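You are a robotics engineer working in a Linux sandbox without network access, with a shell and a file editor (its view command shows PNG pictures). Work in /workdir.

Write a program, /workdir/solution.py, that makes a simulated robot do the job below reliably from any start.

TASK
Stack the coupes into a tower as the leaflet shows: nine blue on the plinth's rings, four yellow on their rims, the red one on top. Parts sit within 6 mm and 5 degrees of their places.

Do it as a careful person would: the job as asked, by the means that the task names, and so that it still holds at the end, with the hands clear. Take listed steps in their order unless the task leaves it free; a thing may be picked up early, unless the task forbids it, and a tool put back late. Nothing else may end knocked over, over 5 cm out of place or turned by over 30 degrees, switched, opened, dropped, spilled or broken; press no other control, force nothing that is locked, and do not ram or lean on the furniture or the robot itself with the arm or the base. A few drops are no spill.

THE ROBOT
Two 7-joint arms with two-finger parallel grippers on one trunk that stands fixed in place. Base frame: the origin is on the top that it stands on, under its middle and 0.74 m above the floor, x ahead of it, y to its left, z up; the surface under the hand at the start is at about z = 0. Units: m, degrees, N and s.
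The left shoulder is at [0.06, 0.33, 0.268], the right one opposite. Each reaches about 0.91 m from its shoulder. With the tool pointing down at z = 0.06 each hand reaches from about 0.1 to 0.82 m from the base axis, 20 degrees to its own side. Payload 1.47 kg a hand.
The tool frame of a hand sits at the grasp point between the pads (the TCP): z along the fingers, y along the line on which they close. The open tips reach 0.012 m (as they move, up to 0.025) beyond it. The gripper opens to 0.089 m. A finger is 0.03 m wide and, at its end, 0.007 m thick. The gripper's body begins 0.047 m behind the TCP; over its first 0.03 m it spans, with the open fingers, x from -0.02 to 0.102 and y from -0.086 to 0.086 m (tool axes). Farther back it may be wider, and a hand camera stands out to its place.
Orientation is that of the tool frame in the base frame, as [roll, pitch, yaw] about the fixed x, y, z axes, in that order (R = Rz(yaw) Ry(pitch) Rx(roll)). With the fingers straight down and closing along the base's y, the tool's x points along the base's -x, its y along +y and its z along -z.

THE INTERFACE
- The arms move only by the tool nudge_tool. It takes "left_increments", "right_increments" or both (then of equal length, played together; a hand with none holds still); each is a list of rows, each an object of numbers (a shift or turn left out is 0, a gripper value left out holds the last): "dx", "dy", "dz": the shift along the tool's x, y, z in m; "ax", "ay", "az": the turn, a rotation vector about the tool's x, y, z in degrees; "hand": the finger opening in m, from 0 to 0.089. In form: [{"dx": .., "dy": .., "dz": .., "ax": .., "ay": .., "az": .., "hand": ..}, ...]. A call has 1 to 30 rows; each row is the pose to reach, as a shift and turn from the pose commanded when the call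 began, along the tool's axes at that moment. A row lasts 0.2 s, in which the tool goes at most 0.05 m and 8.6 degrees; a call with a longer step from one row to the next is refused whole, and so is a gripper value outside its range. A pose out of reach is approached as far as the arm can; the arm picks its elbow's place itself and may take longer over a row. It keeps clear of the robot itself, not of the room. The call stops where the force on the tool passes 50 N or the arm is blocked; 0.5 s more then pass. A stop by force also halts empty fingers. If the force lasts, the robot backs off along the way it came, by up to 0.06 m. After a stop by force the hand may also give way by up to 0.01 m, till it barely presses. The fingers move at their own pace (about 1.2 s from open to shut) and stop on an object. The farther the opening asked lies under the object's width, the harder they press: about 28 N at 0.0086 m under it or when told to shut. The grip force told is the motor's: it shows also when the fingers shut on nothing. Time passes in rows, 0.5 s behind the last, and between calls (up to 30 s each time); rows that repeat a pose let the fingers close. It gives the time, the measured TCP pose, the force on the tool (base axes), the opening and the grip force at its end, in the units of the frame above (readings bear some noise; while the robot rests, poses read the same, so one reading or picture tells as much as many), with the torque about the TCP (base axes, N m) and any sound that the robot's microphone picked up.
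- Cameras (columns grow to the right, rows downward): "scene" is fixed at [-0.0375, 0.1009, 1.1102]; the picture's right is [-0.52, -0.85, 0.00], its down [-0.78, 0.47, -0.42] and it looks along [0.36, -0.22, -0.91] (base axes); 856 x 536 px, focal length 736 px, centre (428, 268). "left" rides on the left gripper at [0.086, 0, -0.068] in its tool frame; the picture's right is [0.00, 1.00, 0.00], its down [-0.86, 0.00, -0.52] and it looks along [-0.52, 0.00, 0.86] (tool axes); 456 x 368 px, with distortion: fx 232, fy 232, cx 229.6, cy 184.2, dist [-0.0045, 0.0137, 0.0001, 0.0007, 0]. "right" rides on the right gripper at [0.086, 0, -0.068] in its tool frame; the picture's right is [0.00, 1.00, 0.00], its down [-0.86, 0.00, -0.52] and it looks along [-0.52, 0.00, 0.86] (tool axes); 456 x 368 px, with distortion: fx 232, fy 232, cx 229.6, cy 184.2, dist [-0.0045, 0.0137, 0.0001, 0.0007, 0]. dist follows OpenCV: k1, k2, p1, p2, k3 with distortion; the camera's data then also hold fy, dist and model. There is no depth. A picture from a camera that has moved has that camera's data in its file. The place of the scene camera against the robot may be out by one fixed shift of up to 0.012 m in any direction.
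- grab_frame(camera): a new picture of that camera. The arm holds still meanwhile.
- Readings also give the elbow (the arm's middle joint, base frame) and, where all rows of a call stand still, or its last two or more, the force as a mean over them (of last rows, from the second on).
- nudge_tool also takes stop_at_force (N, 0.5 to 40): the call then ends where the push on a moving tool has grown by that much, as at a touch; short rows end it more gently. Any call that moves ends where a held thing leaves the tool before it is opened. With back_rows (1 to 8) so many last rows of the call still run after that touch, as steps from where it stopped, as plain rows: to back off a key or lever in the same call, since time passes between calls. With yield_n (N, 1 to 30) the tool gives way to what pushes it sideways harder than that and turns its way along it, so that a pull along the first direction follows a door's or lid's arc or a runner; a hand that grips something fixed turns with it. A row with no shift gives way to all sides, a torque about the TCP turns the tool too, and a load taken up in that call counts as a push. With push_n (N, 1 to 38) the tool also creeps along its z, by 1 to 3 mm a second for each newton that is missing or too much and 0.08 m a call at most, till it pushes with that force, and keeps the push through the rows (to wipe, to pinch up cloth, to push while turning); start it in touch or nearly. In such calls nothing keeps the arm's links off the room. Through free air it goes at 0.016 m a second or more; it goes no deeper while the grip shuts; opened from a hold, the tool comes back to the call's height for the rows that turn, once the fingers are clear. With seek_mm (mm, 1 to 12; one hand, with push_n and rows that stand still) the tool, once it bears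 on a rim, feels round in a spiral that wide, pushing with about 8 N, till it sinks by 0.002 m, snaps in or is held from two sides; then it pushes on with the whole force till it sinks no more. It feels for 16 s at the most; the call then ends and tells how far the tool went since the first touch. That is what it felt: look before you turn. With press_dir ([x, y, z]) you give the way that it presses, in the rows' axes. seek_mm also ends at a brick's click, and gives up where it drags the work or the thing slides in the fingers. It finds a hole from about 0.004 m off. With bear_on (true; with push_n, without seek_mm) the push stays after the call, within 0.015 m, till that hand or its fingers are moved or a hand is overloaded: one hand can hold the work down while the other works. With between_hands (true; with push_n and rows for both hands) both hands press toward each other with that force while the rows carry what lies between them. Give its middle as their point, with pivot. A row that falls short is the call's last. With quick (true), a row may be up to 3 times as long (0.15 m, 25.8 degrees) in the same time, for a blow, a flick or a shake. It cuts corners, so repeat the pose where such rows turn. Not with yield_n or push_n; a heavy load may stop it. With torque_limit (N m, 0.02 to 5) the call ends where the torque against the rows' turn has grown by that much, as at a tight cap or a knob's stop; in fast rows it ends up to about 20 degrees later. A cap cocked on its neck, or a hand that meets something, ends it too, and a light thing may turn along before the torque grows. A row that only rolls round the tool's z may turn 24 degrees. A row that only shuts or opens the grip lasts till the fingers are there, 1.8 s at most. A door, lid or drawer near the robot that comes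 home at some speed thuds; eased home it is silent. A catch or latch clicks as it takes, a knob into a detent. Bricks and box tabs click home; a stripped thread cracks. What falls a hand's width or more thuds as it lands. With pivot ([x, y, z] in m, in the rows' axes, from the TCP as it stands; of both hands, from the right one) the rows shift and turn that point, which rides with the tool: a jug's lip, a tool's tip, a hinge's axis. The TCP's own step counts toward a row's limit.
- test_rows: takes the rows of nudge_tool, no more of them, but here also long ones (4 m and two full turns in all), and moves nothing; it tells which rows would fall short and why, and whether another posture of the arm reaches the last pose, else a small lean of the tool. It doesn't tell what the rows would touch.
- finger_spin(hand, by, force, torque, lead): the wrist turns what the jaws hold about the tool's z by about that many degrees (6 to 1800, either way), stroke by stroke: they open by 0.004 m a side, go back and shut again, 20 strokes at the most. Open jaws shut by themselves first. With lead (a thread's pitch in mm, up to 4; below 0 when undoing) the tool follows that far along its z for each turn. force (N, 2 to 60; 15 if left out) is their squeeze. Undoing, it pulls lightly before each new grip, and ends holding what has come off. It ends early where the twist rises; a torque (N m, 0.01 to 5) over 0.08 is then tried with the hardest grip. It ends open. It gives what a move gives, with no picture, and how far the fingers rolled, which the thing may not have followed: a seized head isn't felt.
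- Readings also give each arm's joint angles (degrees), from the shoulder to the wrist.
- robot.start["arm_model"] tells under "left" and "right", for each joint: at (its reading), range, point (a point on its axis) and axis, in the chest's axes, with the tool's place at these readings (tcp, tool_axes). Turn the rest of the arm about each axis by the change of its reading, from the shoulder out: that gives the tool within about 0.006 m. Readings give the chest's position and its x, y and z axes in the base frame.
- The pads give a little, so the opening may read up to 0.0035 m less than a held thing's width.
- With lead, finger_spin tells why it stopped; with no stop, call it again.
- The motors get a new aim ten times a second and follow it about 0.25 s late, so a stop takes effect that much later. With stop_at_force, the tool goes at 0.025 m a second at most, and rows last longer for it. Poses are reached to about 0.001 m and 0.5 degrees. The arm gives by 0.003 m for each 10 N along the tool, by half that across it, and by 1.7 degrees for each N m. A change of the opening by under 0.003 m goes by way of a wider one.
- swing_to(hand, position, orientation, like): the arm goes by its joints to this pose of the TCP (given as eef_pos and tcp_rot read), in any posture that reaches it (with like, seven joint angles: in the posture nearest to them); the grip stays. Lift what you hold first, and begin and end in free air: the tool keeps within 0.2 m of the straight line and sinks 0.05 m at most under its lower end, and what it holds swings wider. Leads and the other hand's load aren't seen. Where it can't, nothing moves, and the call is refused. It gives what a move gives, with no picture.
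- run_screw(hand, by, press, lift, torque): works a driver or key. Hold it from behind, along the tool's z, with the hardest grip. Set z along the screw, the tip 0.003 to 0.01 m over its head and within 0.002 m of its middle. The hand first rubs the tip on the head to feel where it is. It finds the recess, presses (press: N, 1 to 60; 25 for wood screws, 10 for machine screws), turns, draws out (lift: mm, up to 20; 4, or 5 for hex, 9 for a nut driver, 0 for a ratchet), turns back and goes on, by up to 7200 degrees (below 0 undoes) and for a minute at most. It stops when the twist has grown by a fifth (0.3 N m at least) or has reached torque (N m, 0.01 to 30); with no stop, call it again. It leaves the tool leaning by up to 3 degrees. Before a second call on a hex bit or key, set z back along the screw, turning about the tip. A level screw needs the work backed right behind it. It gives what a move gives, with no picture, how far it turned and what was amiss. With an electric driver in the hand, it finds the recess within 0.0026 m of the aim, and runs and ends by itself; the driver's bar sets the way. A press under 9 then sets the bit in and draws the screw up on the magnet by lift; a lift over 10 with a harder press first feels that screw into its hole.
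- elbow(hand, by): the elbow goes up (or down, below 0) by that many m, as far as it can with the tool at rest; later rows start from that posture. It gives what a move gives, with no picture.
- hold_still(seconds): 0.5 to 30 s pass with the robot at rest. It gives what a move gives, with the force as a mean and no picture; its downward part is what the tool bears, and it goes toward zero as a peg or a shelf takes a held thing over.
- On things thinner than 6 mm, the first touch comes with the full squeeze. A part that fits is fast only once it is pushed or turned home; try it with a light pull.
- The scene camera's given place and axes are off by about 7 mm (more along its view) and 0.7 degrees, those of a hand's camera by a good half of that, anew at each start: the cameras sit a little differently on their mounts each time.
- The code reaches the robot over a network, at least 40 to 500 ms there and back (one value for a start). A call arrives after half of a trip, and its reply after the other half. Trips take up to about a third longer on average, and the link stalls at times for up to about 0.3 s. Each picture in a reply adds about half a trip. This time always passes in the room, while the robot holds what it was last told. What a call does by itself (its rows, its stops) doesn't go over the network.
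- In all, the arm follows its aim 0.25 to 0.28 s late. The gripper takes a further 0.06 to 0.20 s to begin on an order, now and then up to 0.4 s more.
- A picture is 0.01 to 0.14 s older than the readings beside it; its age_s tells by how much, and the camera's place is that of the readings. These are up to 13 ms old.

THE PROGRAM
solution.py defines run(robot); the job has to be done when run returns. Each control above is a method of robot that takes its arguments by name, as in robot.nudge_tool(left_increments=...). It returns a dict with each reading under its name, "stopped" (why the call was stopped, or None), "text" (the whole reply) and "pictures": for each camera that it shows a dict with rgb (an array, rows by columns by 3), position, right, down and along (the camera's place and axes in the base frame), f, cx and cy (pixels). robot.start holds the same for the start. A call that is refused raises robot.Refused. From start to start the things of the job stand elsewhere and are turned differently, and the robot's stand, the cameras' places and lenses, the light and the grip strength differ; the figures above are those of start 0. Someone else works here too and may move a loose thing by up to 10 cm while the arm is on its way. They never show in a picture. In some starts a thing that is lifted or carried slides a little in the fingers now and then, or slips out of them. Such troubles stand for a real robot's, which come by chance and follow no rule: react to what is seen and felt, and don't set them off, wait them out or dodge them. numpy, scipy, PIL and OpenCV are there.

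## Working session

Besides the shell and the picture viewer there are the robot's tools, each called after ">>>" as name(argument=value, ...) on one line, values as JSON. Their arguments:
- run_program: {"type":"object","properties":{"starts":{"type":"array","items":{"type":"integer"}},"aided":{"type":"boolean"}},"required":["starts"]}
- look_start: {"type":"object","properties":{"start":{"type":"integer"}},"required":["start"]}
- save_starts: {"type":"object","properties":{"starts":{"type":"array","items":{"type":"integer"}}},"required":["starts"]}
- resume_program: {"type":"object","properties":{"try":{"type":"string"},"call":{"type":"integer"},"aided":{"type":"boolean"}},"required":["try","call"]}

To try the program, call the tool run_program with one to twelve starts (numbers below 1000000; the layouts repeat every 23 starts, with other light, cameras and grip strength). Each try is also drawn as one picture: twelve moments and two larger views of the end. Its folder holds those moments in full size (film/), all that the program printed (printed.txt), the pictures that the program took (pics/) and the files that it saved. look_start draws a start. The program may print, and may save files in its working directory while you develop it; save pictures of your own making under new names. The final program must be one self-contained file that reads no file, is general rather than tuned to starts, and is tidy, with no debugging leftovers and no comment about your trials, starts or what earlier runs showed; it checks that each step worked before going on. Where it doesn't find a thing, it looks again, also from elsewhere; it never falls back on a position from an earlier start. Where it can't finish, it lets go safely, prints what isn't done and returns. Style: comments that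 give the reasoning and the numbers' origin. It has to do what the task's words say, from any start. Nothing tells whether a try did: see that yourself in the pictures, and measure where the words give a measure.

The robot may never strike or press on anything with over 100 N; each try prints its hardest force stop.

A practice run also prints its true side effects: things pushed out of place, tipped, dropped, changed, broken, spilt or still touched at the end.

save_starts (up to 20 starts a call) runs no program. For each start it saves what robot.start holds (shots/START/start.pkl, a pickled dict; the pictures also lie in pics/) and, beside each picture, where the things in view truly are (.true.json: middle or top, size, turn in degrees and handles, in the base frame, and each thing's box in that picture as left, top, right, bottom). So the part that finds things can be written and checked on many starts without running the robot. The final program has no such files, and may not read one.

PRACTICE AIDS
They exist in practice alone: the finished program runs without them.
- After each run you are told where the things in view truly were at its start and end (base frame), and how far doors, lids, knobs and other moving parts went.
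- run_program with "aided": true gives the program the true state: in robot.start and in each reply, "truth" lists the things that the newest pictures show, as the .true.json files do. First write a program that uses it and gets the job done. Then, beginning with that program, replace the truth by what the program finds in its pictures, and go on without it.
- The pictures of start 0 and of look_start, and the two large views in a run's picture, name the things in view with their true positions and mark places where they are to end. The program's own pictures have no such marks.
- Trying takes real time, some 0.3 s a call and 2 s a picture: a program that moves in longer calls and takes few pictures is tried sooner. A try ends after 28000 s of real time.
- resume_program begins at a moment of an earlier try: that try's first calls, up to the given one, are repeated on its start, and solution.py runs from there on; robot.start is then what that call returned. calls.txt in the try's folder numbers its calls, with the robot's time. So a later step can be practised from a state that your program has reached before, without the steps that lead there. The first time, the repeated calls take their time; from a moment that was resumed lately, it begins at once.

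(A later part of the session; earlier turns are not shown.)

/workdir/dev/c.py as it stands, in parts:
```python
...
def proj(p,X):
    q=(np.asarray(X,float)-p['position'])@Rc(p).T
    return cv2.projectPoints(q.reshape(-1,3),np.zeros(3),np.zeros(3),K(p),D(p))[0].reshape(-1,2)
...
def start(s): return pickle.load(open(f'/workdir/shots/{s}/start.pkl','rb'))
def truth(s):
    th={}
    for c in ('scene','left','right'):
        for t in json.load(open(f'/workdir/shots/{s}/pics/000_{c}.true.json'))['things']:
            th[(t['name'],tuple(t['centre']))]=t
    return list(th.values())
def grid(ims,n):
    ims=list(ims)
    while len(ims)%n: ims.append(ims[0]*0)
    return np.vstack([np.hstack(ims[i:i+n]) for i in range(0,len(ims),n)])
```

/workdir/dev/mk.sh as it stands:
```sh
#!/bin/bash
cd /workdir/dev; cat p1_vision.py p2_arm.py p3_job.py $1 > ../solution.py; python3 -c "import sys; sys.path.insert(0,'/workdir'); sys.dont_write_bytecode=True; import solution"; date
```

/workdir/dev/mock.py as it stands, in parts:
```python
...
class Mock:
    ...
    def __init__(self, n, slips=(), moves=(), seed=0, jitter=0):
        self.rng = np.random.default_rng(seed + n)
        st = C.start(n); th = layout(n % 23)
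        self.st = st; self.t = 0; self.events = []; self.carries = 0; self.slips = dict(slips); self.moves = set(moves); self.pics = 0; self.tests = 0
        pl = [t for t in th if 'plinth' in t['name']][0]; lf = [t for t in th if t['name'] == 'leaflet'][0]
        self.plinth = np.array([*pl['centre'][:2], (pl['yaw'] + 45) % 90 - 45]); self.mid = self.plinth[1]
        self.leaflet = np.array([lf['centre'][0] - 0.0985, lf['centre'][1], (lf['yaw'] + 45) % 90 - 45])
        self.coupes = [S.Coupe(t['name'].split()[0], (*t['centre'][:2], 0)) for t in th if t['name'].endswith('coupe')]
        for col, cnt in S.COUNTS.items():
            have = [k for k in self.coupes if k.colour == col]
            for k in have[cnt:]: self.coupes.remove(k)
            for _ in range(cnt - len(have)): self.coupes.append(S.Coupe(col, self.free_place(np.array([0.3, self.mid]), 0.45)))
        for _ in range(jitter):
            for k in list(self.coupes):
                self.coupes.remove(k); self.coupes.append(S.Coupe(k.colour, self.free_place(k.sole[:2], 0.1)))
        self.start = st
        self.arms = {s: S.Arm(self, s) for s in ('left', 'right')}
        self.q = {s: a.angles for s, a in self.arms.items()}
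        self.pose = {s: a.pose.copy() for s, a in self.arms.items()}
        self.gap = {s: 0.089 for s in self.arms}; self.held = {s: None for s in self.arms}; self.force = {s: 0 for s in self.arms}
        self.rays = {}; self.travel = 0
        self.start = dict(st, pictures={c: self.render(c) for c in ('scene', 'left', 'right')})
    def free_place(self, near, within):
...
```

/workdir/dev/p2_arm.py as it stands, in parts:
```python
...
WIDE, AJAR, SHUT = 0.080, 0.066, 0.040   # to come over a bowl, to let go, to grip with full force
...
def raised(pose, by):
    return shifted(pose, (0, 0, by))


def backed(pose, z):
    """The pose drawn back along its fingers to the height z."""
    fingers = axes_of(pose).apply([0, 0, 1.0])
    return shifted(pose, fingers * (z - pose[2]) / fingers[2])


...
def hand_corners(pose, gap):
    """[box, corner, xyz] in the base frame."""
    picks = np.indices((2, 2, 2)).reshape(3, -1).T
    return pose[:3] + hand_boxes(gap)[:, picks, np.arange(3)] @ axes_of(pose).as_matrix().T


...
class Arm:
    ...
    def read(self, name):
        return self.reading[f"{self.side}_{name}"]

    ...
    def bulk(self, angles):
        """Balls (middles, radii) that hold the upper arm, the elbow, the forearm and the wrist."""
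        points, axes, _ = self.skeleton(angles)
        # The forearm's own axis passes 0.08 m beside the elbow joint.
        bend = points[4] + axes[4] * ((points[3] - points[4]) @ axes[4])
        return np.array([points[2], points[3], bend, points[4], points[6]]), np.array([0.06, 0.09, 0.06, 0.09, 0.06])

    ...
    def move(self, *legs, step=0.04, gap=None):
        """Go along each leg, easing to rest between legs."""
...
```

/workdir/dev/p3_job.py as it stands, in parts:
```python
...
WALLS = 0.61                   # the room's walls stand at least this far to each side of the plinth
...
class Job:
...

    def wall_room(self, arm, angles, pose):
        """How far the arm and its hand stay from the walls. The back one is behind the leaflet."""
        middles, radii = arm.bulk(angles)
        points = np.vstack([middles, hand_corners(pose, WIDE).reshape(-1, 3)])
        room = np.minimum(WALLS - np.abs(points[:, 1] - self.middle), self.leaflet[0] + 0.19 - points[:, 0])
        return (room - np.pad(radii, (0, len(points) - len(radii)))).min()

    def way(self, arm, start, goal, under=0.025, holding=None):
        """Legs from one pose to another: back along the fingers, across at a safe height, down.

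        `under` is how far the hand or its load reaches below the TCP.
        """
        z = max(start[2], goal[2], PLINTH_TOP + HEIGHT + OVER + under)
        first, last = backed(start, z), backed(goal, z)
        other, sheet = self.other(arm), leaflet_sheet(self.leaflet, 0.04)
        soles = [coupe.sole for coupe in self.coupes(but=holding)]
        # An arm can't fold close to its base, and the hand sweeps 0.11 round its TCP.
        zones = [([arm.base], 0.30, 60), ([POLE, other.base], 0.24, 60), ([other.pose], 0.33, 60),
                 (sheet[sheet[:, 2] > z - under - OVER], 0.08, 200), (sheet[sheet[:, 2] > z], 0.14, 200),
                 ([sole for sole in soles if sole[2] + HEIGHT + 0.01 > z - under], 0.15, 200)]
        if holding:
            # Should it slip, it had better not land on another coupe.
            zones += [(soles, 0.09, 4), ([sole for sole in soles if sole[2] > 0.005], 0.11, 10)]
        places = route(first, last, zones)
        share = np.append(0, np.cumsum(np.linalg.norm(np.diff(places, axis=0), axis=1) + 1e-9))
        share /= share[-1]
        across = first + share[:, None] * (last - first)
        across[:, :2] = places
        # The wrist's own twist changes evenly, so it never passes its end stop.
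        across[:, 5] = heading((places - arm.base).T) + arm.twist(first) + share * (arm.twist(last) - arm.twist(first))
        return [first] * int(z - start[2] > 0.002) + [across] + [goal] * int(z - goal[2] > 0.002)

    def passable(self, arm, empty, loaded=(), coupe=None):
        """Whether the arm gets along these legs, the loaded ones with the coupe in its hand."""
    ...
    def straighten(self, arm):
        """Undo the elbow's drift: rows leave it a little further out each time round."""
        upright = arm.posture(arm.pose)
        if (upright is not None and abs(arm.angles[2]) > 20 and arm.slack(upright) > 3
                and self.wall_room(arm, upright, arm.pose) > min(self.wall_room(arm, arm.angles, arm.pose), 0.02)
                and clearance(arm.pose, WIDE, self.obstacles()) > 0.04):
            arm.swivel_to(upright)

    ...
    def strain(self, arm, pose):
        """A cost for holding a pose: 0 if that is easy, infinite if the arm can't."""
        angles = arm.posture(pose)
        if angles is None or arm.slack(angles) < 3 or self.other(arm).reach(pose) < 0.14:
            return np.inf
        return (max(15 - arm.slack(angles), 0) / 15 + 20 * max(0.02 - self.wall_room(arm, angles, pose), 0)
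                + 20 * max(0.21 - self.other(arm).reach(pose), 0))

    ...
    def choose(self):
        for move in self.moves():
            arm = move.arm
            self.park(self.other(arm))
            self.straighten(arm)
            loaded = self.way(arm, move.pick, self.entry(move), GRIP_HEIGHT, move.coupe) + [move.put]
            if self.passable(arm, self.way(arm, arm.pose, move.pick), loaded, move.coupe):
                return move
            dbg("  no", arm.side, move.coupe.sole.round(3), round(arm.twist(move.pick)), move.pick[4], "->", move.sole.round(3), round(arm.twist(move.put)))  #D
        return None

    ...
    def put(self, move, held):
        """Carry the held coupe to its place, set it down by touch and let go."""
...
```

```bash
cd /workdir/dev; python3 - <<'E'
s=open('p3_job.py').read()
s=s.replace("and self.wall_room(arm, upright, arm.pose) > min(self.wall_room(arm, arm.angles, arm.pose), 0.02)","and self.wall_room(arm, upright, arm.pose) > min(self.wall_room(arm, arm.angles, arm.pose) - 0.005, 0.02)")
s=s.replace("""            if self.passable(arm, self.way(arm, arm.pose, move.pick), loaded, move.coupe):""","""            # The hand must also be able to leave again.
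            loaded += [raised(move.put, 0.045), backed(raised(move.put, 0.045), move.put[2] + 0.085)]
            if self.passable(arm, self.way(arm, arm.pose, move.pick), loaded, move.coupe):""")
s=s.replace("20 * max(0.02 - self.wall_room(arm, angles, pose), 0)","20 * max(0.05 - self.wall_room(arm, angles, pose), 0)")
open('p3_job.py','w').write(s)
E
./mk.sh dbg.py
cat > all.sh <<'E'
#!/bin/bash
# usage: all.sh tag starts...
tag=$1; shift; mkdir -p /tmp/mock/$tag; cd /workdir/dev
printf '%s\n' "$@" | xargs -P 2 -I{} sh -c "python3 mock.py {} > /tmp/mock/$tag/{}.txt 2>&1"
for n in "$@"; do echo "$(tail -1 /tmp/mock/$tag/$n.txt | cut -c1-250) no=$(grep -c '  no ' /tmp/mock/$tag/$n.txt) park=$(grep -c 'COULD NOT' /tmp/mock/$tag/$n.txt) trouble=$(grep -c TROUBLE /tmp/mock/$tag/$n.txt)"; done
E
chmod +x all.sh; ./all.sh a $(seq 0 22)
```

```text
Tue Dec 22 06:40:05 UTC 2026
Still running in the background as job /tmp/bash_jobs.1000/7f9628733d7a (pid 2439).
```

```bash
cd /tmp/mock/a; for n in $(seq 0 22); do [ -f $n.txt ] && echo "$(tail -1 $n.txt | cut -c1-250) no=$(grep -c '  no ' $n.txt) park=$(grep -c 'COULD NOT' $n.txt) trouble=$(grep -c TROUBLE $n.txt)"; done
```

```text
[1336]    wall 12 18 [ 74. -10. -21. 111.  -3.  78.  45.] no=2430 park=2047 trouble=0
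RESULT 1 OK  done=14 worst=0.3 carries=21 t=612 pics=109 tests=67 events=[] cpu 61 no=148 park=31 trouble=0
RESULT 2 OK  done=14 worst=0.3 carries=17 t=474 pics=89 tests=29 events=[] cpu 35 no=0 park=0 trouble=0
RESULT 3 OK  done=14 worst=0.3 carries=17 t=488 pics=89 tests=35 events=[] cpu 32 no=15 park=0 trouble=0
RESULT 4 OK  done=14 worst=0.2 carries=18 t=498 pics=94 tests=31 events=[] cpu 27 no=0 park=0 trouble=0
RESULT 5 OK  done=14 worst=0.3 carries=18 t=546 pics=94 tests=57 events=[] cpu 39 no=31 park=0 trouble=0
RESULT 6 OK  done=14 worst=0.3 carries=16 t=471 pics=84 tests=36 events=[] cpu 35 no=20 park=1 trouble=0
RESULT 7 OK  done=14 worst=0.3 carries=16 t=469 pics=84 tests=32 events=[] cpu 32 no=2 park=0 trouble=0
RESULT 8 OK  done=14 worst=0.3 carries=17 t=508 pics=89 tests=49 events=[] cpu 41 no=28 park=6 trouble=0
RESULT 9 OK  done=14 worst=0.3 carries=17 t=473 pics=89 tests=29 events=[] cpu 31 no=0 park=0 trouble=0
RESULT 10 OK  done=14 worst=0.3 carries=15 t=415 pics=79 tests=27 events=[] cpu 32 no=1 park=0 trouble=0
RESULT 11 OK  done=14 worst=0.3 carries=16 t=458 pics=84 tests=34 events=[] cpu 35 no=5 park=0 trouble=0
[1069]    wall 11 20 [ 77.  -5. -15. 108.  -1.  78.  67.] no=1071 park=967 trouble=0
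```

```bash
kill -- -$(cat /tmp/bash_jobs.1000/7f9628733d7a/pid); cd /workdir/dev; cat > t7.py <<'E'
from c import *
ims=[];raw=[]
for k in (8,11,4,6,28,23,35,46,58,39,40,34):
    s=start(k); p=s['pictures']['scene']
    pl=[t for t in truth(k) if 'plinth' in t['name']][0]['centre']
    xs=np.arange(0.9,-0.4,-0.004); ys=pl[1]+np.arange(0.85,-0.85,-0.004)
    X,Y=np.meshgrid(xs,ys,indexing='ij'); uv=proj(p,np.c_[X.ravel(),Y.ravel(),0*X.ravel()]).reshape(*X.shape,2).astype(np.float32)
    im=cv2.remap(p['rgb'][...,::-1],uv[...,0],uv[...,1],cv2.INTER_LINEAR)
    im=np.clip((im/255.)**0.6*255,0,255).astype(np.uint8)
    for x in (0,0.2,0.4,0.6): cv2.line(im,(0,int((0.9-x)/0.004)),(12,int((0.9-x)/0.004)),(0,255,0),1)
    for y in (0.64,-0.64): cv2.line(im,(int((0.85-y)/0.004),0),(int((0.85-y)/0.004),20),(0,255,0),1)
    cv2.putText(im,str(k),(200,20),0,0.6,(0,0,255),2); ims.append(im)
cv2.imwrite('z.png',grid(ims,3))
E
python3 t7.py
```

```text
(no output)
```

View /workdir/dev/z.png

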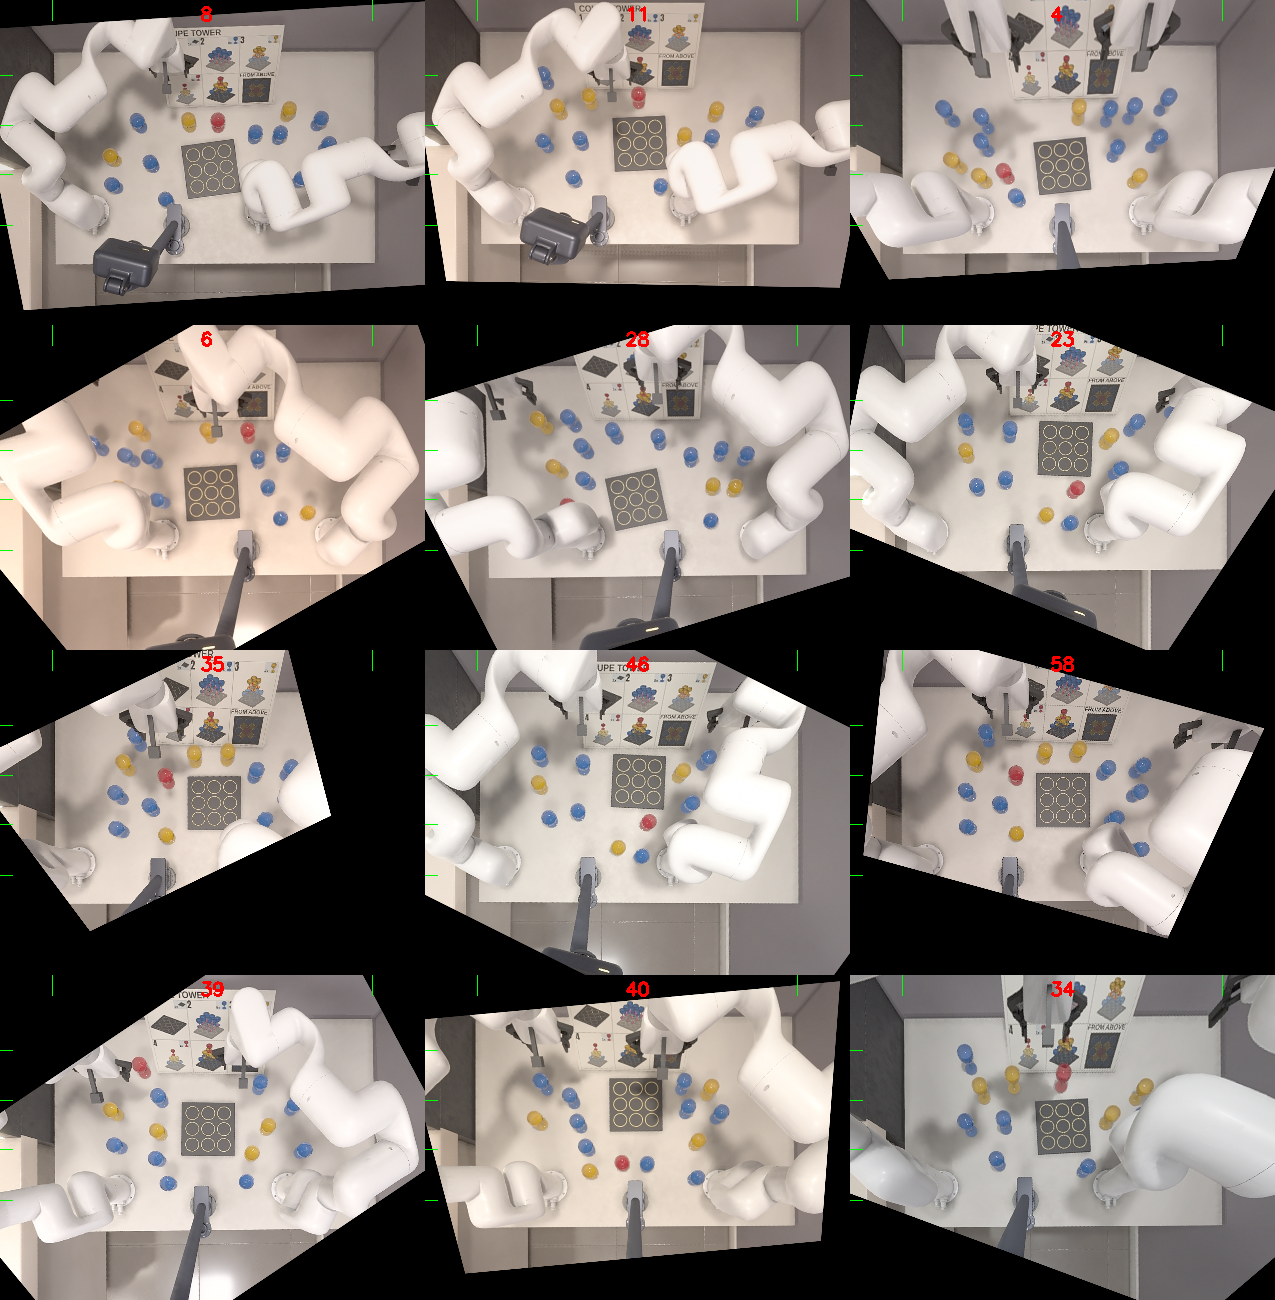

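```bash
cd /workdir/dev; python3 - <<'E'
s=open('p3_job.py').read()
old=s[s.index('    def wall_room('):s.index('    def way(')]
new='''    def wall_room(self, arm, angles, pose):
        """How far the arm and its hand stay from what stands round the table: a wall on the
        right, one behind the leaflet, and on the left a cabinet beside the rear half."""
        middles, radii = arm.bulk(angles)
        x, y, _ = np.vstack([middles, hand_corners(pose, WIDE).reshape(-1, 3)]).T - np.c_[[self.leaflet[0], self.middle, 0]]
        room = np.min([WALLS + y, 0.19 - x, np.maximum(WALLS - y, -0.30 - x)], 0)
        return (room - np.pad(radii, (0, len(room) - len(radii)))).min()

'''
s=s.replace(old,new)
open('p3_job.py','w').write(s)
E
./mk.sh dbg.py; sed -i 's/"python3 mock.py/"timeout 400 python3 mock.py/' all.sh; ./all.sh a 0 1 $(seq 12 22)
```

```text
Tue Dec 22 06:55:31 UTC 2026
RESULT 0 BAD done=11 worst=241.0 carries=40 t=1151 pics=203 tests=489 events=['wall left -0.011', 'wall left -0.022', 'wall left -0.031', 'wall left -0.030', 'wall left -0.029', 'wall left -0.028', 'wall left -0.027', 'wall left -0.026', 'wall left - no=815 park=852 trouble=0
RESULT 1 BAD done=14 worst=0.3 carries=17 t=500 pics=89 tests=44 events=['wall left -0.010', 'wall left -0.017', 'wall left -0.024', 'wall left -0.031', 'wall left -0.036', 'wall left -0.040', 'wall left -0.044', 'wall left -0.048', 'wall left -0.053 no=33 park=15 trouble=0
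RESULT 12 BAD done=14 worst=0.4 carries=17 t=508 pics=88 tests=81 events=['wall left -0.011', 'wall left -0.022', 'wall left -0.033', 'wall left -0.043', 'wall left -0.053', 'wall left -0.062', 'wall left -0.068', 'wall left -0.073', 'wall left -0.07 no=68 park=54 trouble=0
RESULT 13 BAD done=14 worst=0.3 carries=16 t=484 pics=84 tests=53 events=['wall left -0.001', 'wall left -0.004', 'wall left -0.006', 'wall left -0.010', 'wall left -0.013', 'wall left -0.016', 'wall left -0.019', 'wall left -0.022', 'wall left -0.02 no=28 park=0 trouble=0
RESULT 14 BAD done=14 worst=0.3 carries=17 t=478 pics=89 tests=29 events=['wall left -0.008', 'wall left -0.022', 'wall left -0.035', 'wall left -0.048', 'wall left -0.057', 'wall left -0.055', 'wall left -0.051', 'wall left -0.046', 'wall left -0.04 no=0 park=0 trouble=0
RESULT 15 BAD done=8 worst=239.7 carries=11 t=365 pics=64 tests=71 events=[] cpu 41 no=76 park=0 trouble=0
RESULT 16 OK  done=14 worst=0.3 carries=17 t=473 pics=89 tests=29 events=[] cpu 35 no=0 park=0 trouble=0
RESULT 17 OK  done=14 worst=0.3 carries=16 t=446 pics=84 tests=28 events=[] cpu 29 no=0 park=0 trouble=0
RESULT 18 OK  done=14 worst=0.4 carries=18 t=505 pics=94 tests=31 events=[] cpu 32 no=10 park=0 trouble=0
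RESULT 19 BAD done=12 worst=306.4 carries=16 t=476 pics=86 tests=30 events=[] cpu 37 no=46 park=0 trouble=0
RESULT 20 OK  done=14 worst=0.2 carries=16 t=463 pics=84 tests=35 events=[] cpu 31 no=5 park=0 trouble=0
RESULT 21 BAD done=8 worst=259.4 carries=12 t=399 pics=69 tests=59 events=['wall left -0.003', 'wall left -0.010', 'wall left -0.016', 'wall left -0.022', 'wall left -0.026', 'wall left -0.030', 'wall left -0.033', 'wall left -0.037', 'wall left -0.0 no=381 park=35 trouble=0
RESULT 22 OK  done=14 worst=0.3 carries=19 t=532 pics=99 tests=33 events=[] cpu 41 no=0 park=0 trouble=0
```

```bash
cd /workdir/dev; wc -l *.py; cat mk.sh; cat p1_vision.py
```

```text
    25 c.py
    43 cal.py
    28 col.py
    42 dbg.py
   120 exp1.py
    28 kin.py
    17 leaf.py
   212 mock.py
   198 old_p2.py
   392 old_p3.py
   466 p1_vision.py
   286 p2_arm.py
   554 p3_job.py
    45 prof.py
    25 rec.py
    26 t1.py
    30 t2.py
    12 t3.py
    18 t4.py
    16 t5.py
    17 t6.py
    13 t7.py
  2613 total
#!/bin/bash
cd /workdir/dev; cat p1_vision.py p2_arm.py p3_job.py $1 > ../solution.py; python3 -c "import sys; sys.path.insert(0,'/workdir'); sys.dont_write_bytecode=True; import solution"; date
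"""Stack fourteen coupes into the leaflet's tower: 3 x 3 blue, 2 x 2 yellow, one red.

The plinth's rings calibrate the hand cameras, which then find the coupes. Each coupe is
gripped round its bowl from above, measured in the hand, set down by touch and looked at
again. Lengths are in m, angles in degrees, and places in the base frame.
"""
import copy
from collections import namedtuple

import cv2
import numpy as np
from scipy import ndimage
from scipy.optimize import least_squares
from scipy.sparse import coo_matrix
from scipy.sparse.csgraph import dijkstra
from scipy.spatial import KDTree
from scipy.spatial.transform import Rotation

# ---------------------------------------------------------------- the things' measures

# A coupe as circles (radius, height over its sole), fitted to the edge of its colour in
# calibrated pictures. That edge lies up to 1 mm inside the true one.
HEIGHT, BOWL_RADIUS, FOOT_RADIUS = 0.078, 0.028, 0.024
BOWL = ((0.0278, HEIGHT), (0.0268, 0.064), (0.0250, 0.056), (0.0205, 0.049), (0.0105, 0.041))
FOOT = ((0.0235, 0.0), (0.0233, 0.0025))
STEM = ((0.004, 0.003), (0.004, 0.041))

# The plinth: a square slate with 3 x 3 gold rings, measured in calibrated pictures.
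PLINTH_TOP, PLINTH_HALF, PITCH, RING_RADIUS = 0.012, 0.105, 0.062, 0.0256
RINGS = np.array([(i, j) for i in (-1, 0, 1) for j in (-1, 0, 1)], float)

# The leaflet leans back at 60 degrees. Its print, in 2 cm cells from dark (#) to white (.),
# serves to find it: it is an obstacle, and the coupes drawn on it must not count.
LEAFLET_SLOPE, LEAFLET_CELL = 60.0, 0.02
LEAFLET = (
    ".+++++++++...........",
    "...++..++............",
    "......++.....+.......",
    ".........++......+...",
    "..+#+...+###+...++...",
    ".+####+.+###....+++..",
    ".+###+..+++++..++++..",
    "....+....+++....++...",
    ".....................",
    "..........+....+++++.",
    ".........+++..+#####.",
    "...+.....##++.+#####.",
    "...++...+###+.+#####.",
    "..+++...+###+.+#####.",
    "..........+....+++++.",
)

# Weights of white-balanced R, G, B that sum to zero, so that any grey gives 0, and that
# give 0 or less for the two other colours. Over the pixel's brightness, a coupe gives 0.12
# to 0.4 and the room less than 0.04.
CHROMA = {"blue": (-0.5, -0.5, 1.0), "yellow": (0.0, 1.0, -1.0), "red": (1.0, -1.5, 0.5)}
TINT_NONE, TINT_FULL = 0.04, 0.10


def unit(angle):
    """The horizontal unit vector(s) with this heading."""
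    return np.stack([np.cos(np.radians(angle)), np.sin(np.radians(angle))], -1)


def heading(vector):
    return np.degrees(np.arctan2(vector[1], vector[0]))


def wrap(angle):
    return (angle + 180.0) % 360.0 - 180.0


def turned(points, angle):
    """Plane points turned about the origin."""
    return np.asarray(points) @ np.array([unit(angle), unit(angle + 90.0)])


def at_height(points, z):
    points = np.asarray(points, float)
    return np.concatenate([points, np.full(points.shape[:-1] + (1,), z)], -1)


def circles(profile, count):
    around = unit(np.arange(count) * 360.0 / count)
    return np.concatenate([at_height(radius * around, z) for radius, z in profile])


def disc_kernel(radius, cell):
    reach = int(radius / cell)
    y, x = np.mgrid[-reach:reach + 1, -reach:reach + 1] * cell
    kernel = (np.hypot(x, y) <= radius).astype(np.float32)
    return kernel / kernel.sum()


def table_grid(cell):
    """Points [row, column, xy] over all of the table that the arms can reach."""
    return np.stack(np.meshgrid(np.arange(-0.16, 0.80, cell), np.arange(-0.86, 0.86, cell),
                                indexing="ij"), -1)


# ---------------------------------------------------------------- pictures

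def white_of(rgb):
    """A camera's colour cast: the median of its brighter greys, which the table dominates."""
    pixels = rgb.reshape(-1, 3).astype(np.float32)
    top = pixels.max(1)
    greys = pixels[(top - pixels.min(1) < 0.4 * top) & (top < 250)]
    return np.median(greys[greys.sum(1) >= np.percentile(greys.sum(1), 60)], 0)


class View:
    """A white-balanced picture with the geometry of the camera that took it."""

    def __init__(self, camera, picture, white, mount):
        self.camera = camera
        self.given = (np.array(picture["position"], float),
                      np.array([picture[axis] for axis in ("right", "down", "along")], float))
        self.focal = np.array([picture["f"], picture.get("fy", picture["f"])])
        self.centre = np.array([picture["cx"], picture["cy"]])
        self.dist = np.array(picture.get("dist", np.zeros(5)), float)
        rgb = picture["rgb"].astype(np.float32) / white
        self.grey = rgb.mean(2)
        self.chroma = {colour: rgb @ np.float32(weights) for colour, weights in CHROMA.items()}
        # The 0.25 keeps the grain of black things from counting as colour.
        self.tint = {colour: np.clip((chroma / (3 * self.grey + 0.25) - TINT_NONE)
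                                     / (TINT_FULL - TINT_NONE), 0, 1)
                     for colour, chroma in self.chroma.items()}
        self.clear = np.ones(self.grey.shape, np.float32)
        self.remount(mount)

    def remount(self, mount):
        """Correct the given pose by a shift and a rotation vector in the camera's axes."""
        position, axes = self.given
        self.position = position + mount[:3] @ axes
        self.axes = Rotation.from_rotvec(mount[3:]).as_matrix() @ axes

    def project(self, points):
        q = (points - self.position) @ self.axes.T
        depth = np.maximum(q[..., 2], 1e-3)
        x, y = (np.clip(q[..., i] / depth, -3, 3) for i in (0, 1))
        k1, k2, p1, p2, k3 = self.dist
        r2 = x * x + y * y
        radial = 1 + r2 * (k1 + r2 * (k2 + r2 * k3))
        bent = np.stack([x * radial + 2 * p1 * x * y + p2 * (r2 + 2 * x * x),
                         y * radial + 2 * p2 * x * y + p1 * (r2 + 2 * y * y)], -1)
        return bent * self.focal + self.centre

    def on_plane(self, pixels, z):
        """Where the rays through these pixels meet the level plane at z."""
        flat = cv2.undistortPoints(((pixels - self.centre) / self.focal).reshape(-1, 1, 2),
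                                   np.eye(3), self.dist).reshape(-1, 2)
        rays = at_height(flat, 1.0) @ self.axes
        return (self.position + rays * ((z - self.position[2]) / rays[:, 2:]))[:, :2]

    @staticmethod
    def sample(image, pixels):
        return ndimage.map_coordinates(image, [pixels[..., 1], pixels[..., 0]], order=1)

    def silhouette(self, parts):
        """The pixels covered by convex parts, each given by its corner points."""
        mask = np.zeros(self.grey.shape, np.uint8)
        for part in parts:
            part = part[(part - self.position) @ self.axes[2] > 0.005]
            if len(part) < 3:
                continue
            hull = cv2.convexHull(np.round(self.project(part) * 4).astype(np.int32))
            cv2.fillConvexPoly(mask, hull, 1, shift=2)
        return mask > 0

    def without(self, parts):
        """A copy in which nothing is read where these parts are seen."""
        view = copy.copy(self)
        view.clear = self.clear * ~self.silhouette(parts)
        return view


# ---------------------------------------------------------------- plinth and calibration
# A plinth is [x, y, heading] of its middle ring.

def on_plinth(plinth, cells):
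    return plinth[:2] + turned(PITCH * np.asarray(cells), plinth[2])


def search_plinth(view):
    """The best fit of nine bright rings on dark ground in one view: (contrast, plinth)."""
    cell = 0.002
    grid = table_grid(cell)
    grey = view.sample(view.grey, view.project(at_height(grid, PLINTH_TOP)))
    ground = cv2.morphologyEx(grey, cv2.MORPH_OPEN, np.ones((7, 7), np.uint8))
    lines = np.minimum((grey - ground) / (ground + 0.1), 0.5) * (ground < 0.6)
    y, x = np.mgrid[-16:17, -16:17] * cell
    ring = np.exp(-0.5 * ((np.hypot(x, y) - RING_RADIUS) / cell) ** 2)
    inside = np.hypot(x, y) < RING_RADIUS - 0.008
    response = cv2.filter2D(lines, -1, (ring / ring.sum() - inside / inside.sum()).astype(np.float32))
    best = (0.0, None)
    for angle in range(-45, 45, 2):
        rings = [np.roll(response, -shift, (0, 1))
                 for shift in np.round(turned(RINGS * PITCH, angle) / cell).astype(int)]
        # The weakest ring counts too: six rings alone would also fit one pitch aside.
        score = (np.mean(rings, 0) + np.min(rings, 0)) / 2
        index = np.unravel_index(score.argmax(), score.shape)
        if score[index] > best[0]:
            best = (score[index], np.append(grid[index], angle))
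    return best


def ring_pixels(view, plinth, reach):
    """Pixels on the rings' middle lines within reach of where they should be, and their ring."""
    steps = np.linspace(-reach, reach, 41)
    spokes = unit(np.arange(0, 360, 15))[:, None] * (RING_RADIUS + steps)[:, None]
    pixels = view.project(at_height(on_plinth(plinth, RINGS)[:, None, None] + spokes, PLINTH_TOP))
    grey = view.sample(view.grey, pixels)
    ground, peak = np.percentile(grey, 30, -1), grey.max(-1)
    weight = np.maximum(grey - (ground + peak)[..., None] / 2, 0) + 1e-9
    weight /= weight.sum(-1, keepdims=True)
    middle = weight @ steps
    spread = np.sqrt((weight * (steps - middle[..., None]) ** 2).sum(-1))
    # A ring is one thin line with slate on both sides and no coupe in front.
    good = ((peak > 1.4 * ground + 0.05) & (spread < 0.0011) & (np.abs(middle) < reach - 0.0015)
            & (view.sample(view.clear, pixels).min(-1) > 0.99)
            & (view.sample(np.maximum.reduce(list(view.tint.values())), pixels)[..., [0, -1]].max(-1) < 0.5))
    return (weight[..., None] * pixels).sum(2)[good], np.nonzero(good)[0]


def ring_errors(view, plinth, pixels, rings):
    """How far these pixels lie from their rings, in mm."""
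    spokes = view.on_plane(pixels, PLINTH_TOP) - on_plinth(plinth, RINGS)[rings]
    return (np.linalg.norm(spokes, axis=1) - RING_RADIUS) * 1000


def follow_plinth(view, plinth):
    """Refine the plinth's place in one view: (plinth, number of ring points that agree)."""
    agreeing = 0
    for reach in (0.008, 0.005, 0.004):
        found = ring_pixels(view, plinth, reach)
        if len(found[1]) < 20:
            return plinth, 0
        fit = least_squares(lambda p: ring_errors(view, p, *found), plinth,
                            x_scale=(1e-3, 1e-3, 1.0), loss="soft_l1", f_scale=0.4)
        plinth, agreeing = fit.x, int((np.abs(fit.fun) < 1.0).sum())
    return plinth, agreeing


def calibrate(sightings):
    """Fit the cameras' mounts and the plinth to (view, rough plinth in that view) pairs.

    Turning the wrist between views shows a mount's shift; moving sideways shows its turn.
    Returns the plinth, the mounts by camera and the rings' typical error in mm.
    """
    cameras = sorted({view.camera for view, _ in sightings})
    plinth = sightings[0][1]
    found = [ring_pixels(view, rough, 0.004) for view, rough in sightings]
    # The mounts' stated errors, 4 mm and 0.4 degrees, hold what the views leave open.
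    spread = np.tile([0.004] * 3 + [np.radians(0.4)] * 3, len(cameras))

    def errors(values):
        mounts = dict(zip(cameras, values[3:].reshape(-1, 6)))
        parts = [values[3:] / spread]
        for (view, _), points in zip(sightings, found):
            view.remount(mounts[view.camera])
            parts.append(ring_errors(view, values[:3], *points))
        return np.concatenate(parts)

    fit = least_squares(errors, np.append(plinth, np.zeros(len(spread))), loss="soft_l1", f_scale=0.5,
                        x_scale=np.append((1e-3, 1e-3, 0.1), spread / 4))
    typical = np.median(np.abs(errors(fit.x)))
    return fit.x[:3], dict(zip(cameras, fit.x[3:].reshape(-1, 6))), typical


# ---------------------------------------------------------------- leaflet
# A leaflet is [x, y, heading] of the middle of its lower edge; it leans along the heading.

def leaflet_points(leaflet, across, up):
    flat = np.stack([up * np.cos(np.radians(LEAFLET_SLOPE)), across], -1)
    height = up * np.sin(np.radians(LEAFLET_SLOPE))
    return np.concatenate([leaflet[:2] + turned(flat, leaflet[2]), height[..., None]], -1)


def leaflet_sheet(leaflet, cell, margin=0.0):
    """Points all over the sheet, about a cell apart."""
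    half, length = len(LEAFLET[0]) * LEAFLET_CELL / 2 + margin, len(LEAFLET) * LEAFLET_CELL + margin
    across, up = np.meshgrid(np.linspace(-half, half, int(2 * half / cell) + 2),
                             np.linspace(0, length, int(length / cell) + 2))
    return leaflet_points(leaflet, across.ravel(), up.ravel())


def search_leaflet(views):
    """The leaflet whose print correlates best with the views: (correlation, leaflet)."""
    shades = np.array([["#+.".index(mark) for mark in row] for row in LEAFLET], float).ravel()
    row, column = np.indices((len(LEAFLET), len(LEAFLET[0]))).reshape(2, -1)
    across = ((len(LEAFLET[0]) - 1) / 2 - column) * LEAFLET_CELL
    up = (len(LEAFLET) - row) * LEAFLET_CELL
    blurred = [cv2.GaussianBlur(view.grey, (0, 0), view.focal[0] / 100) for view in views]

    def scores(places, angle):
        points = leaflet_points(np.array([0, 0, angle]), across, up) + at_height(places, 0)[:, None]
        total, count = 0.0, 0.0
        for view, grey in zip(views, blurred):
            pixels = view.project(points)
            weight = view.sample(view.clear, pixels)
            seen = weight.sum(1, keepdims=True) + 1e-6
            a, b = (values - (weight * values).sum(1, keepdims=True) / seen
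                    for values in (view.sample(grey, pixels), shades))
            sums = [(weight * product).sum(1) for product in (a * b, a * a, b * b)]
            total = total + seen[:, 0] * sums[0] / np.sqrt(sums[1] * sums[2] + 1e-6)
            count = count + seen[:, 0]
        # A glimpse of a few cells can match anything, so it needs more to score.
        return total / (count + len(shades) / 2)

    best = (0.0, np.array([0.55, 0.0, 0.0]))
    for span, step, angles in (((0.2, 0.5), 0.02, (0,)), ((0.04, 0.04), 0.008, range(-15, 16, 3))):
        offsets = np.meshgrid(*(np.arange(-reach, reach + step / 2, step) for reach in span))
        places = best[1][:2] + np.stack(offsets, -1).reshape(-1, 2)
        for angle in angles:
            score = scores(places, angle)
            if score.max() > best[0]:
                best = (score.max(), np.append(places[score.argmax()], angle))
    return best


# ---------------------------------------------------------------- coupes

SHELL = np.concatenate([
    circles([(BOWL_RADIUS, HEIGHT), (BOWL_RADIUS, 0.071), (BOWL_RADIUS, 0.064), (0.026, 0.056), (0.022, 0.049),
             (0.012, 0.041), (FOOT_RADIUS, 0.002)], 36),
    circles([(0.004, z) for z in np.arange(0.006, 0.04, 0.008)], 3)])


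class Coupe:
    """A coupe's colour and pose: the middle of its sole, and axes with z toward its rim."""

    def __init__(self, colour, sole, axes=Rotation.identity()):
        self.colour, self.sole, self.axes = colour, np.array(sole, float), axes

    @property
    def axis(self):
        return self.axes.apply([0, 0, 1.0])

    @property
    def tilt(self):
        return np.degrees(np.arccos(np.clip(self.axis[2], -1, 1)))

    def along(self, height):
        return self.sole + height * self.axis

    def place(self, points):
        return self.sole + self.axes.apply(points)

    def parts(self, count=24):
        return [self.place(circles(profile, count)) for profile in (BOWL, FOOT, STEM)]

    def shell(self):
        """Points all over it, no more than 8 mm apart."""
        return self.place(SHELL)

    def clearance(self, points):
        """The least distance between these points and the cylinder that holds it."""
        local = self.axes.apply(points - self.sole, inverse=True)
        return np.hypot(np.maximum(np.hypot(local[:, 0], local[:, 1]) - BOWL_RADIUS, 0),
                        np.maximum(np.abs(local[:, 2] - HEIGHT / 2) - HEIGHT / 2 + 0.004, 0)).min()

    def moved(self, change):
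        """Shifted by change[:3], and tipped about its own x and y through its bowl's middle."""
        axes = self.axes * Rotation.from_rotvec([change[3], change[4], 0], degrees=True)
        pivot = HEIGHT - 0.01
        return Coupe(self.colour, self.along(pivot) + change[:3] - axes.apply([0, 0, pivot]), axes)


OUTWARD = unit(np.arange(0, 360, 7.5))


def outline_edges(view, coupe, reach):
    """Match the model's outline to colour edges up to reach (m) away.

    Returns model points, outward picture normals, the edges' places along the normals and
    their weights, and the number of outline points that are in plain view.
    """
    bowl, foot = circles(BOWL, 96), circles(FOOT, 96)
    pixels = [view.project(coupe.place(part)) for part in (bowl, foot)]
    extents = [part @ OUTWARD.T for part in pixels]
    picks = [extent.argmax(0) for extent in extents]
    points = np.concatenate([bowl[picks[0]], foot[picks[1]]])
    starts = np.concatenate([pixels[0][picks[0]], pixels[1][picks[1]]])
    normals = np.concatenate([OUTWARD, OUTWARD])
    # Where bowl and foot overlap, neither is outline.
    shown = np.concatenate([(extents[i][picks[i]] - extents[1 - i].max(0)).max(1) > 2 for i in (0, 1)])
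    shown &= view.sample(view.clear, starts) > 0.99

    span = int(max(2 * reach * view.focal[0] / np.linalg.norm(coupe.along(0.05) - view.position), 4))
    steps = np.arange(-span - 8, span + 9) / 2
    rays = starts[:, None] + steps[:, None] * normals[:, None]
    tint = view.sample(view.tint[coupe.colour], rays)
    fall = -ndimage.gaussian_filter1d(view.sample(view.chroma[coupe.colour], rays), 1.5, order=1)
    inside = ndimage.maximum_filter1d(tint, 5)[:, 3:-13]
    outside = ndimage.uniform_filter1d(tint, 3)[:, 14:-2]
    clear = ndimage.minimum_filter1d(view.sample(view.clear, rays), 13)[:, 8:-8] > 0.99
    peak = (fall == ndimage.maximum_filter1d(fall, 3))[:, 8:-8]
    edge = fall[:, 8:-8] * (peak & (inside > 0.6) & (outside < 0.4) & clear)
    best = (edge * (1 - 0.5 * np.abs(steps[8:-8]) / steps[-9])).argmax(1)
    index = np.arange(len(best))
    left, top, right = (fall[index, best + 8 + i] for i in (-1, 0, 1))
    good = shown & (edge[index, best] > 0.008)
    fine = (left - right) / np.minimum(2 * (left - 2 * top + right), -1e-9)
    places = (starts * normals).sum(1) + steps[best + 8] + fine / 2
    # Rim and foot have crisp edges; reflections wash the colour out of the bowl's flank.
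    weights = np.where((points[:, 2] < 0.01) | (points[:, 2] > HEIGHT - 0.001), 1.0, 0.25)
    return points[good], normals[good], places[good], weights[good], int(shown.sum())


def fit_coupe(views, coupe, freedom, reaches=(0.008, 0.004, 0.002)):
    """Fit a coupe's outline in the views: (coupe, share of its visible outline that agrees).

    freedom holds, row by row, the changes (as Coupe.moved takes them) that are to be expected.
    """
    freedom = np.asarray(freedom, float)
    amounts, share = np.zeros(len(freedom)), 0.0
    for reach in reaches:
        edges = [outline_edges(view, coupe.moved(amounts @ freedom), reach) for view in views]
        weights = np.concatenate([edge[3] for edge in edges])
        if len(weights) < 10:
            return coupe, 0.0

        def errors(values):
            trial = coupe.moved(values @ freedom)
            gaps = [(view.project(trial.place(points)) * normals).sum(1) - places
                    for view, (points, normals, places, _, _) in zip(views, edges) if len(points)]
            return np.append(np.concatenate(gaps) * weights, 0.5 * values)

        fit = least_squares(errors, amounts, loss="soft_l1", f_scale=0.3, xtol=1e-3, ftol=1e-3)
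        amounts = fit.x
        share = (np.abs(fit.fun[:len(weights)]) < 0.8).sum() / max(sum(edge[4] for edge in edges), 30)
    return coupe.moved(amounts @ freedom), share


STANDING = ((0.02, 0, 0, 0, 0), (0, 0.02, 0, 0, 0))


def coverage(view, coupe):
    """(share of the coupe's visible silhouette that has its colour, share that is visible)."""
    pixels = view.project(coupe.place(circles(((0.02, 0.072), (0.011, 0.06), (0.017, 0.002)), 16)))
    clear = view.sample(view.clear, pixels)
    return (view.sample(view.tint[coupe.colour], pixels) * clear).sum() / max(clear.sum(), 1), clear.mean()


def standing_coupes(view, z=0.0):
    """All coupes in a view that stand at height z, each with its share of agreeing outline.

    Seen from anywhere, such a coupe's colour covers a disc at the rim's height and one at
    the foot's, one right over the other.
    """
    cell = 0.004
    grid = table_grid(cell)
    levels = [(view.project(at_height(grid, z + height)), disc_kernel(radius, cell))
              for radius, height in ((0.026, 0.074), (0.022, 0.002))]
    found = []
    for colour, tint in view.tint.items():
        score = np.minimum(*(cv2.filter2D(view.sample(tint * view.clear, pixels), -1, kernel)
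                             for pixels, kernel in levels))
        for _ in range(30):
            index = np.unravel_index(score.argmax(), score.shape)
            if score[index] < 0.6:
                break
            coupe, share = fit_coupe([view], Coupe(colour, at_height(grid[index], z)), STANDING)
            score[np.linalg.norm(grid - grid[index], axis=-1) < 0.03] = 0
            found.append((coupe, share))
    return found
```

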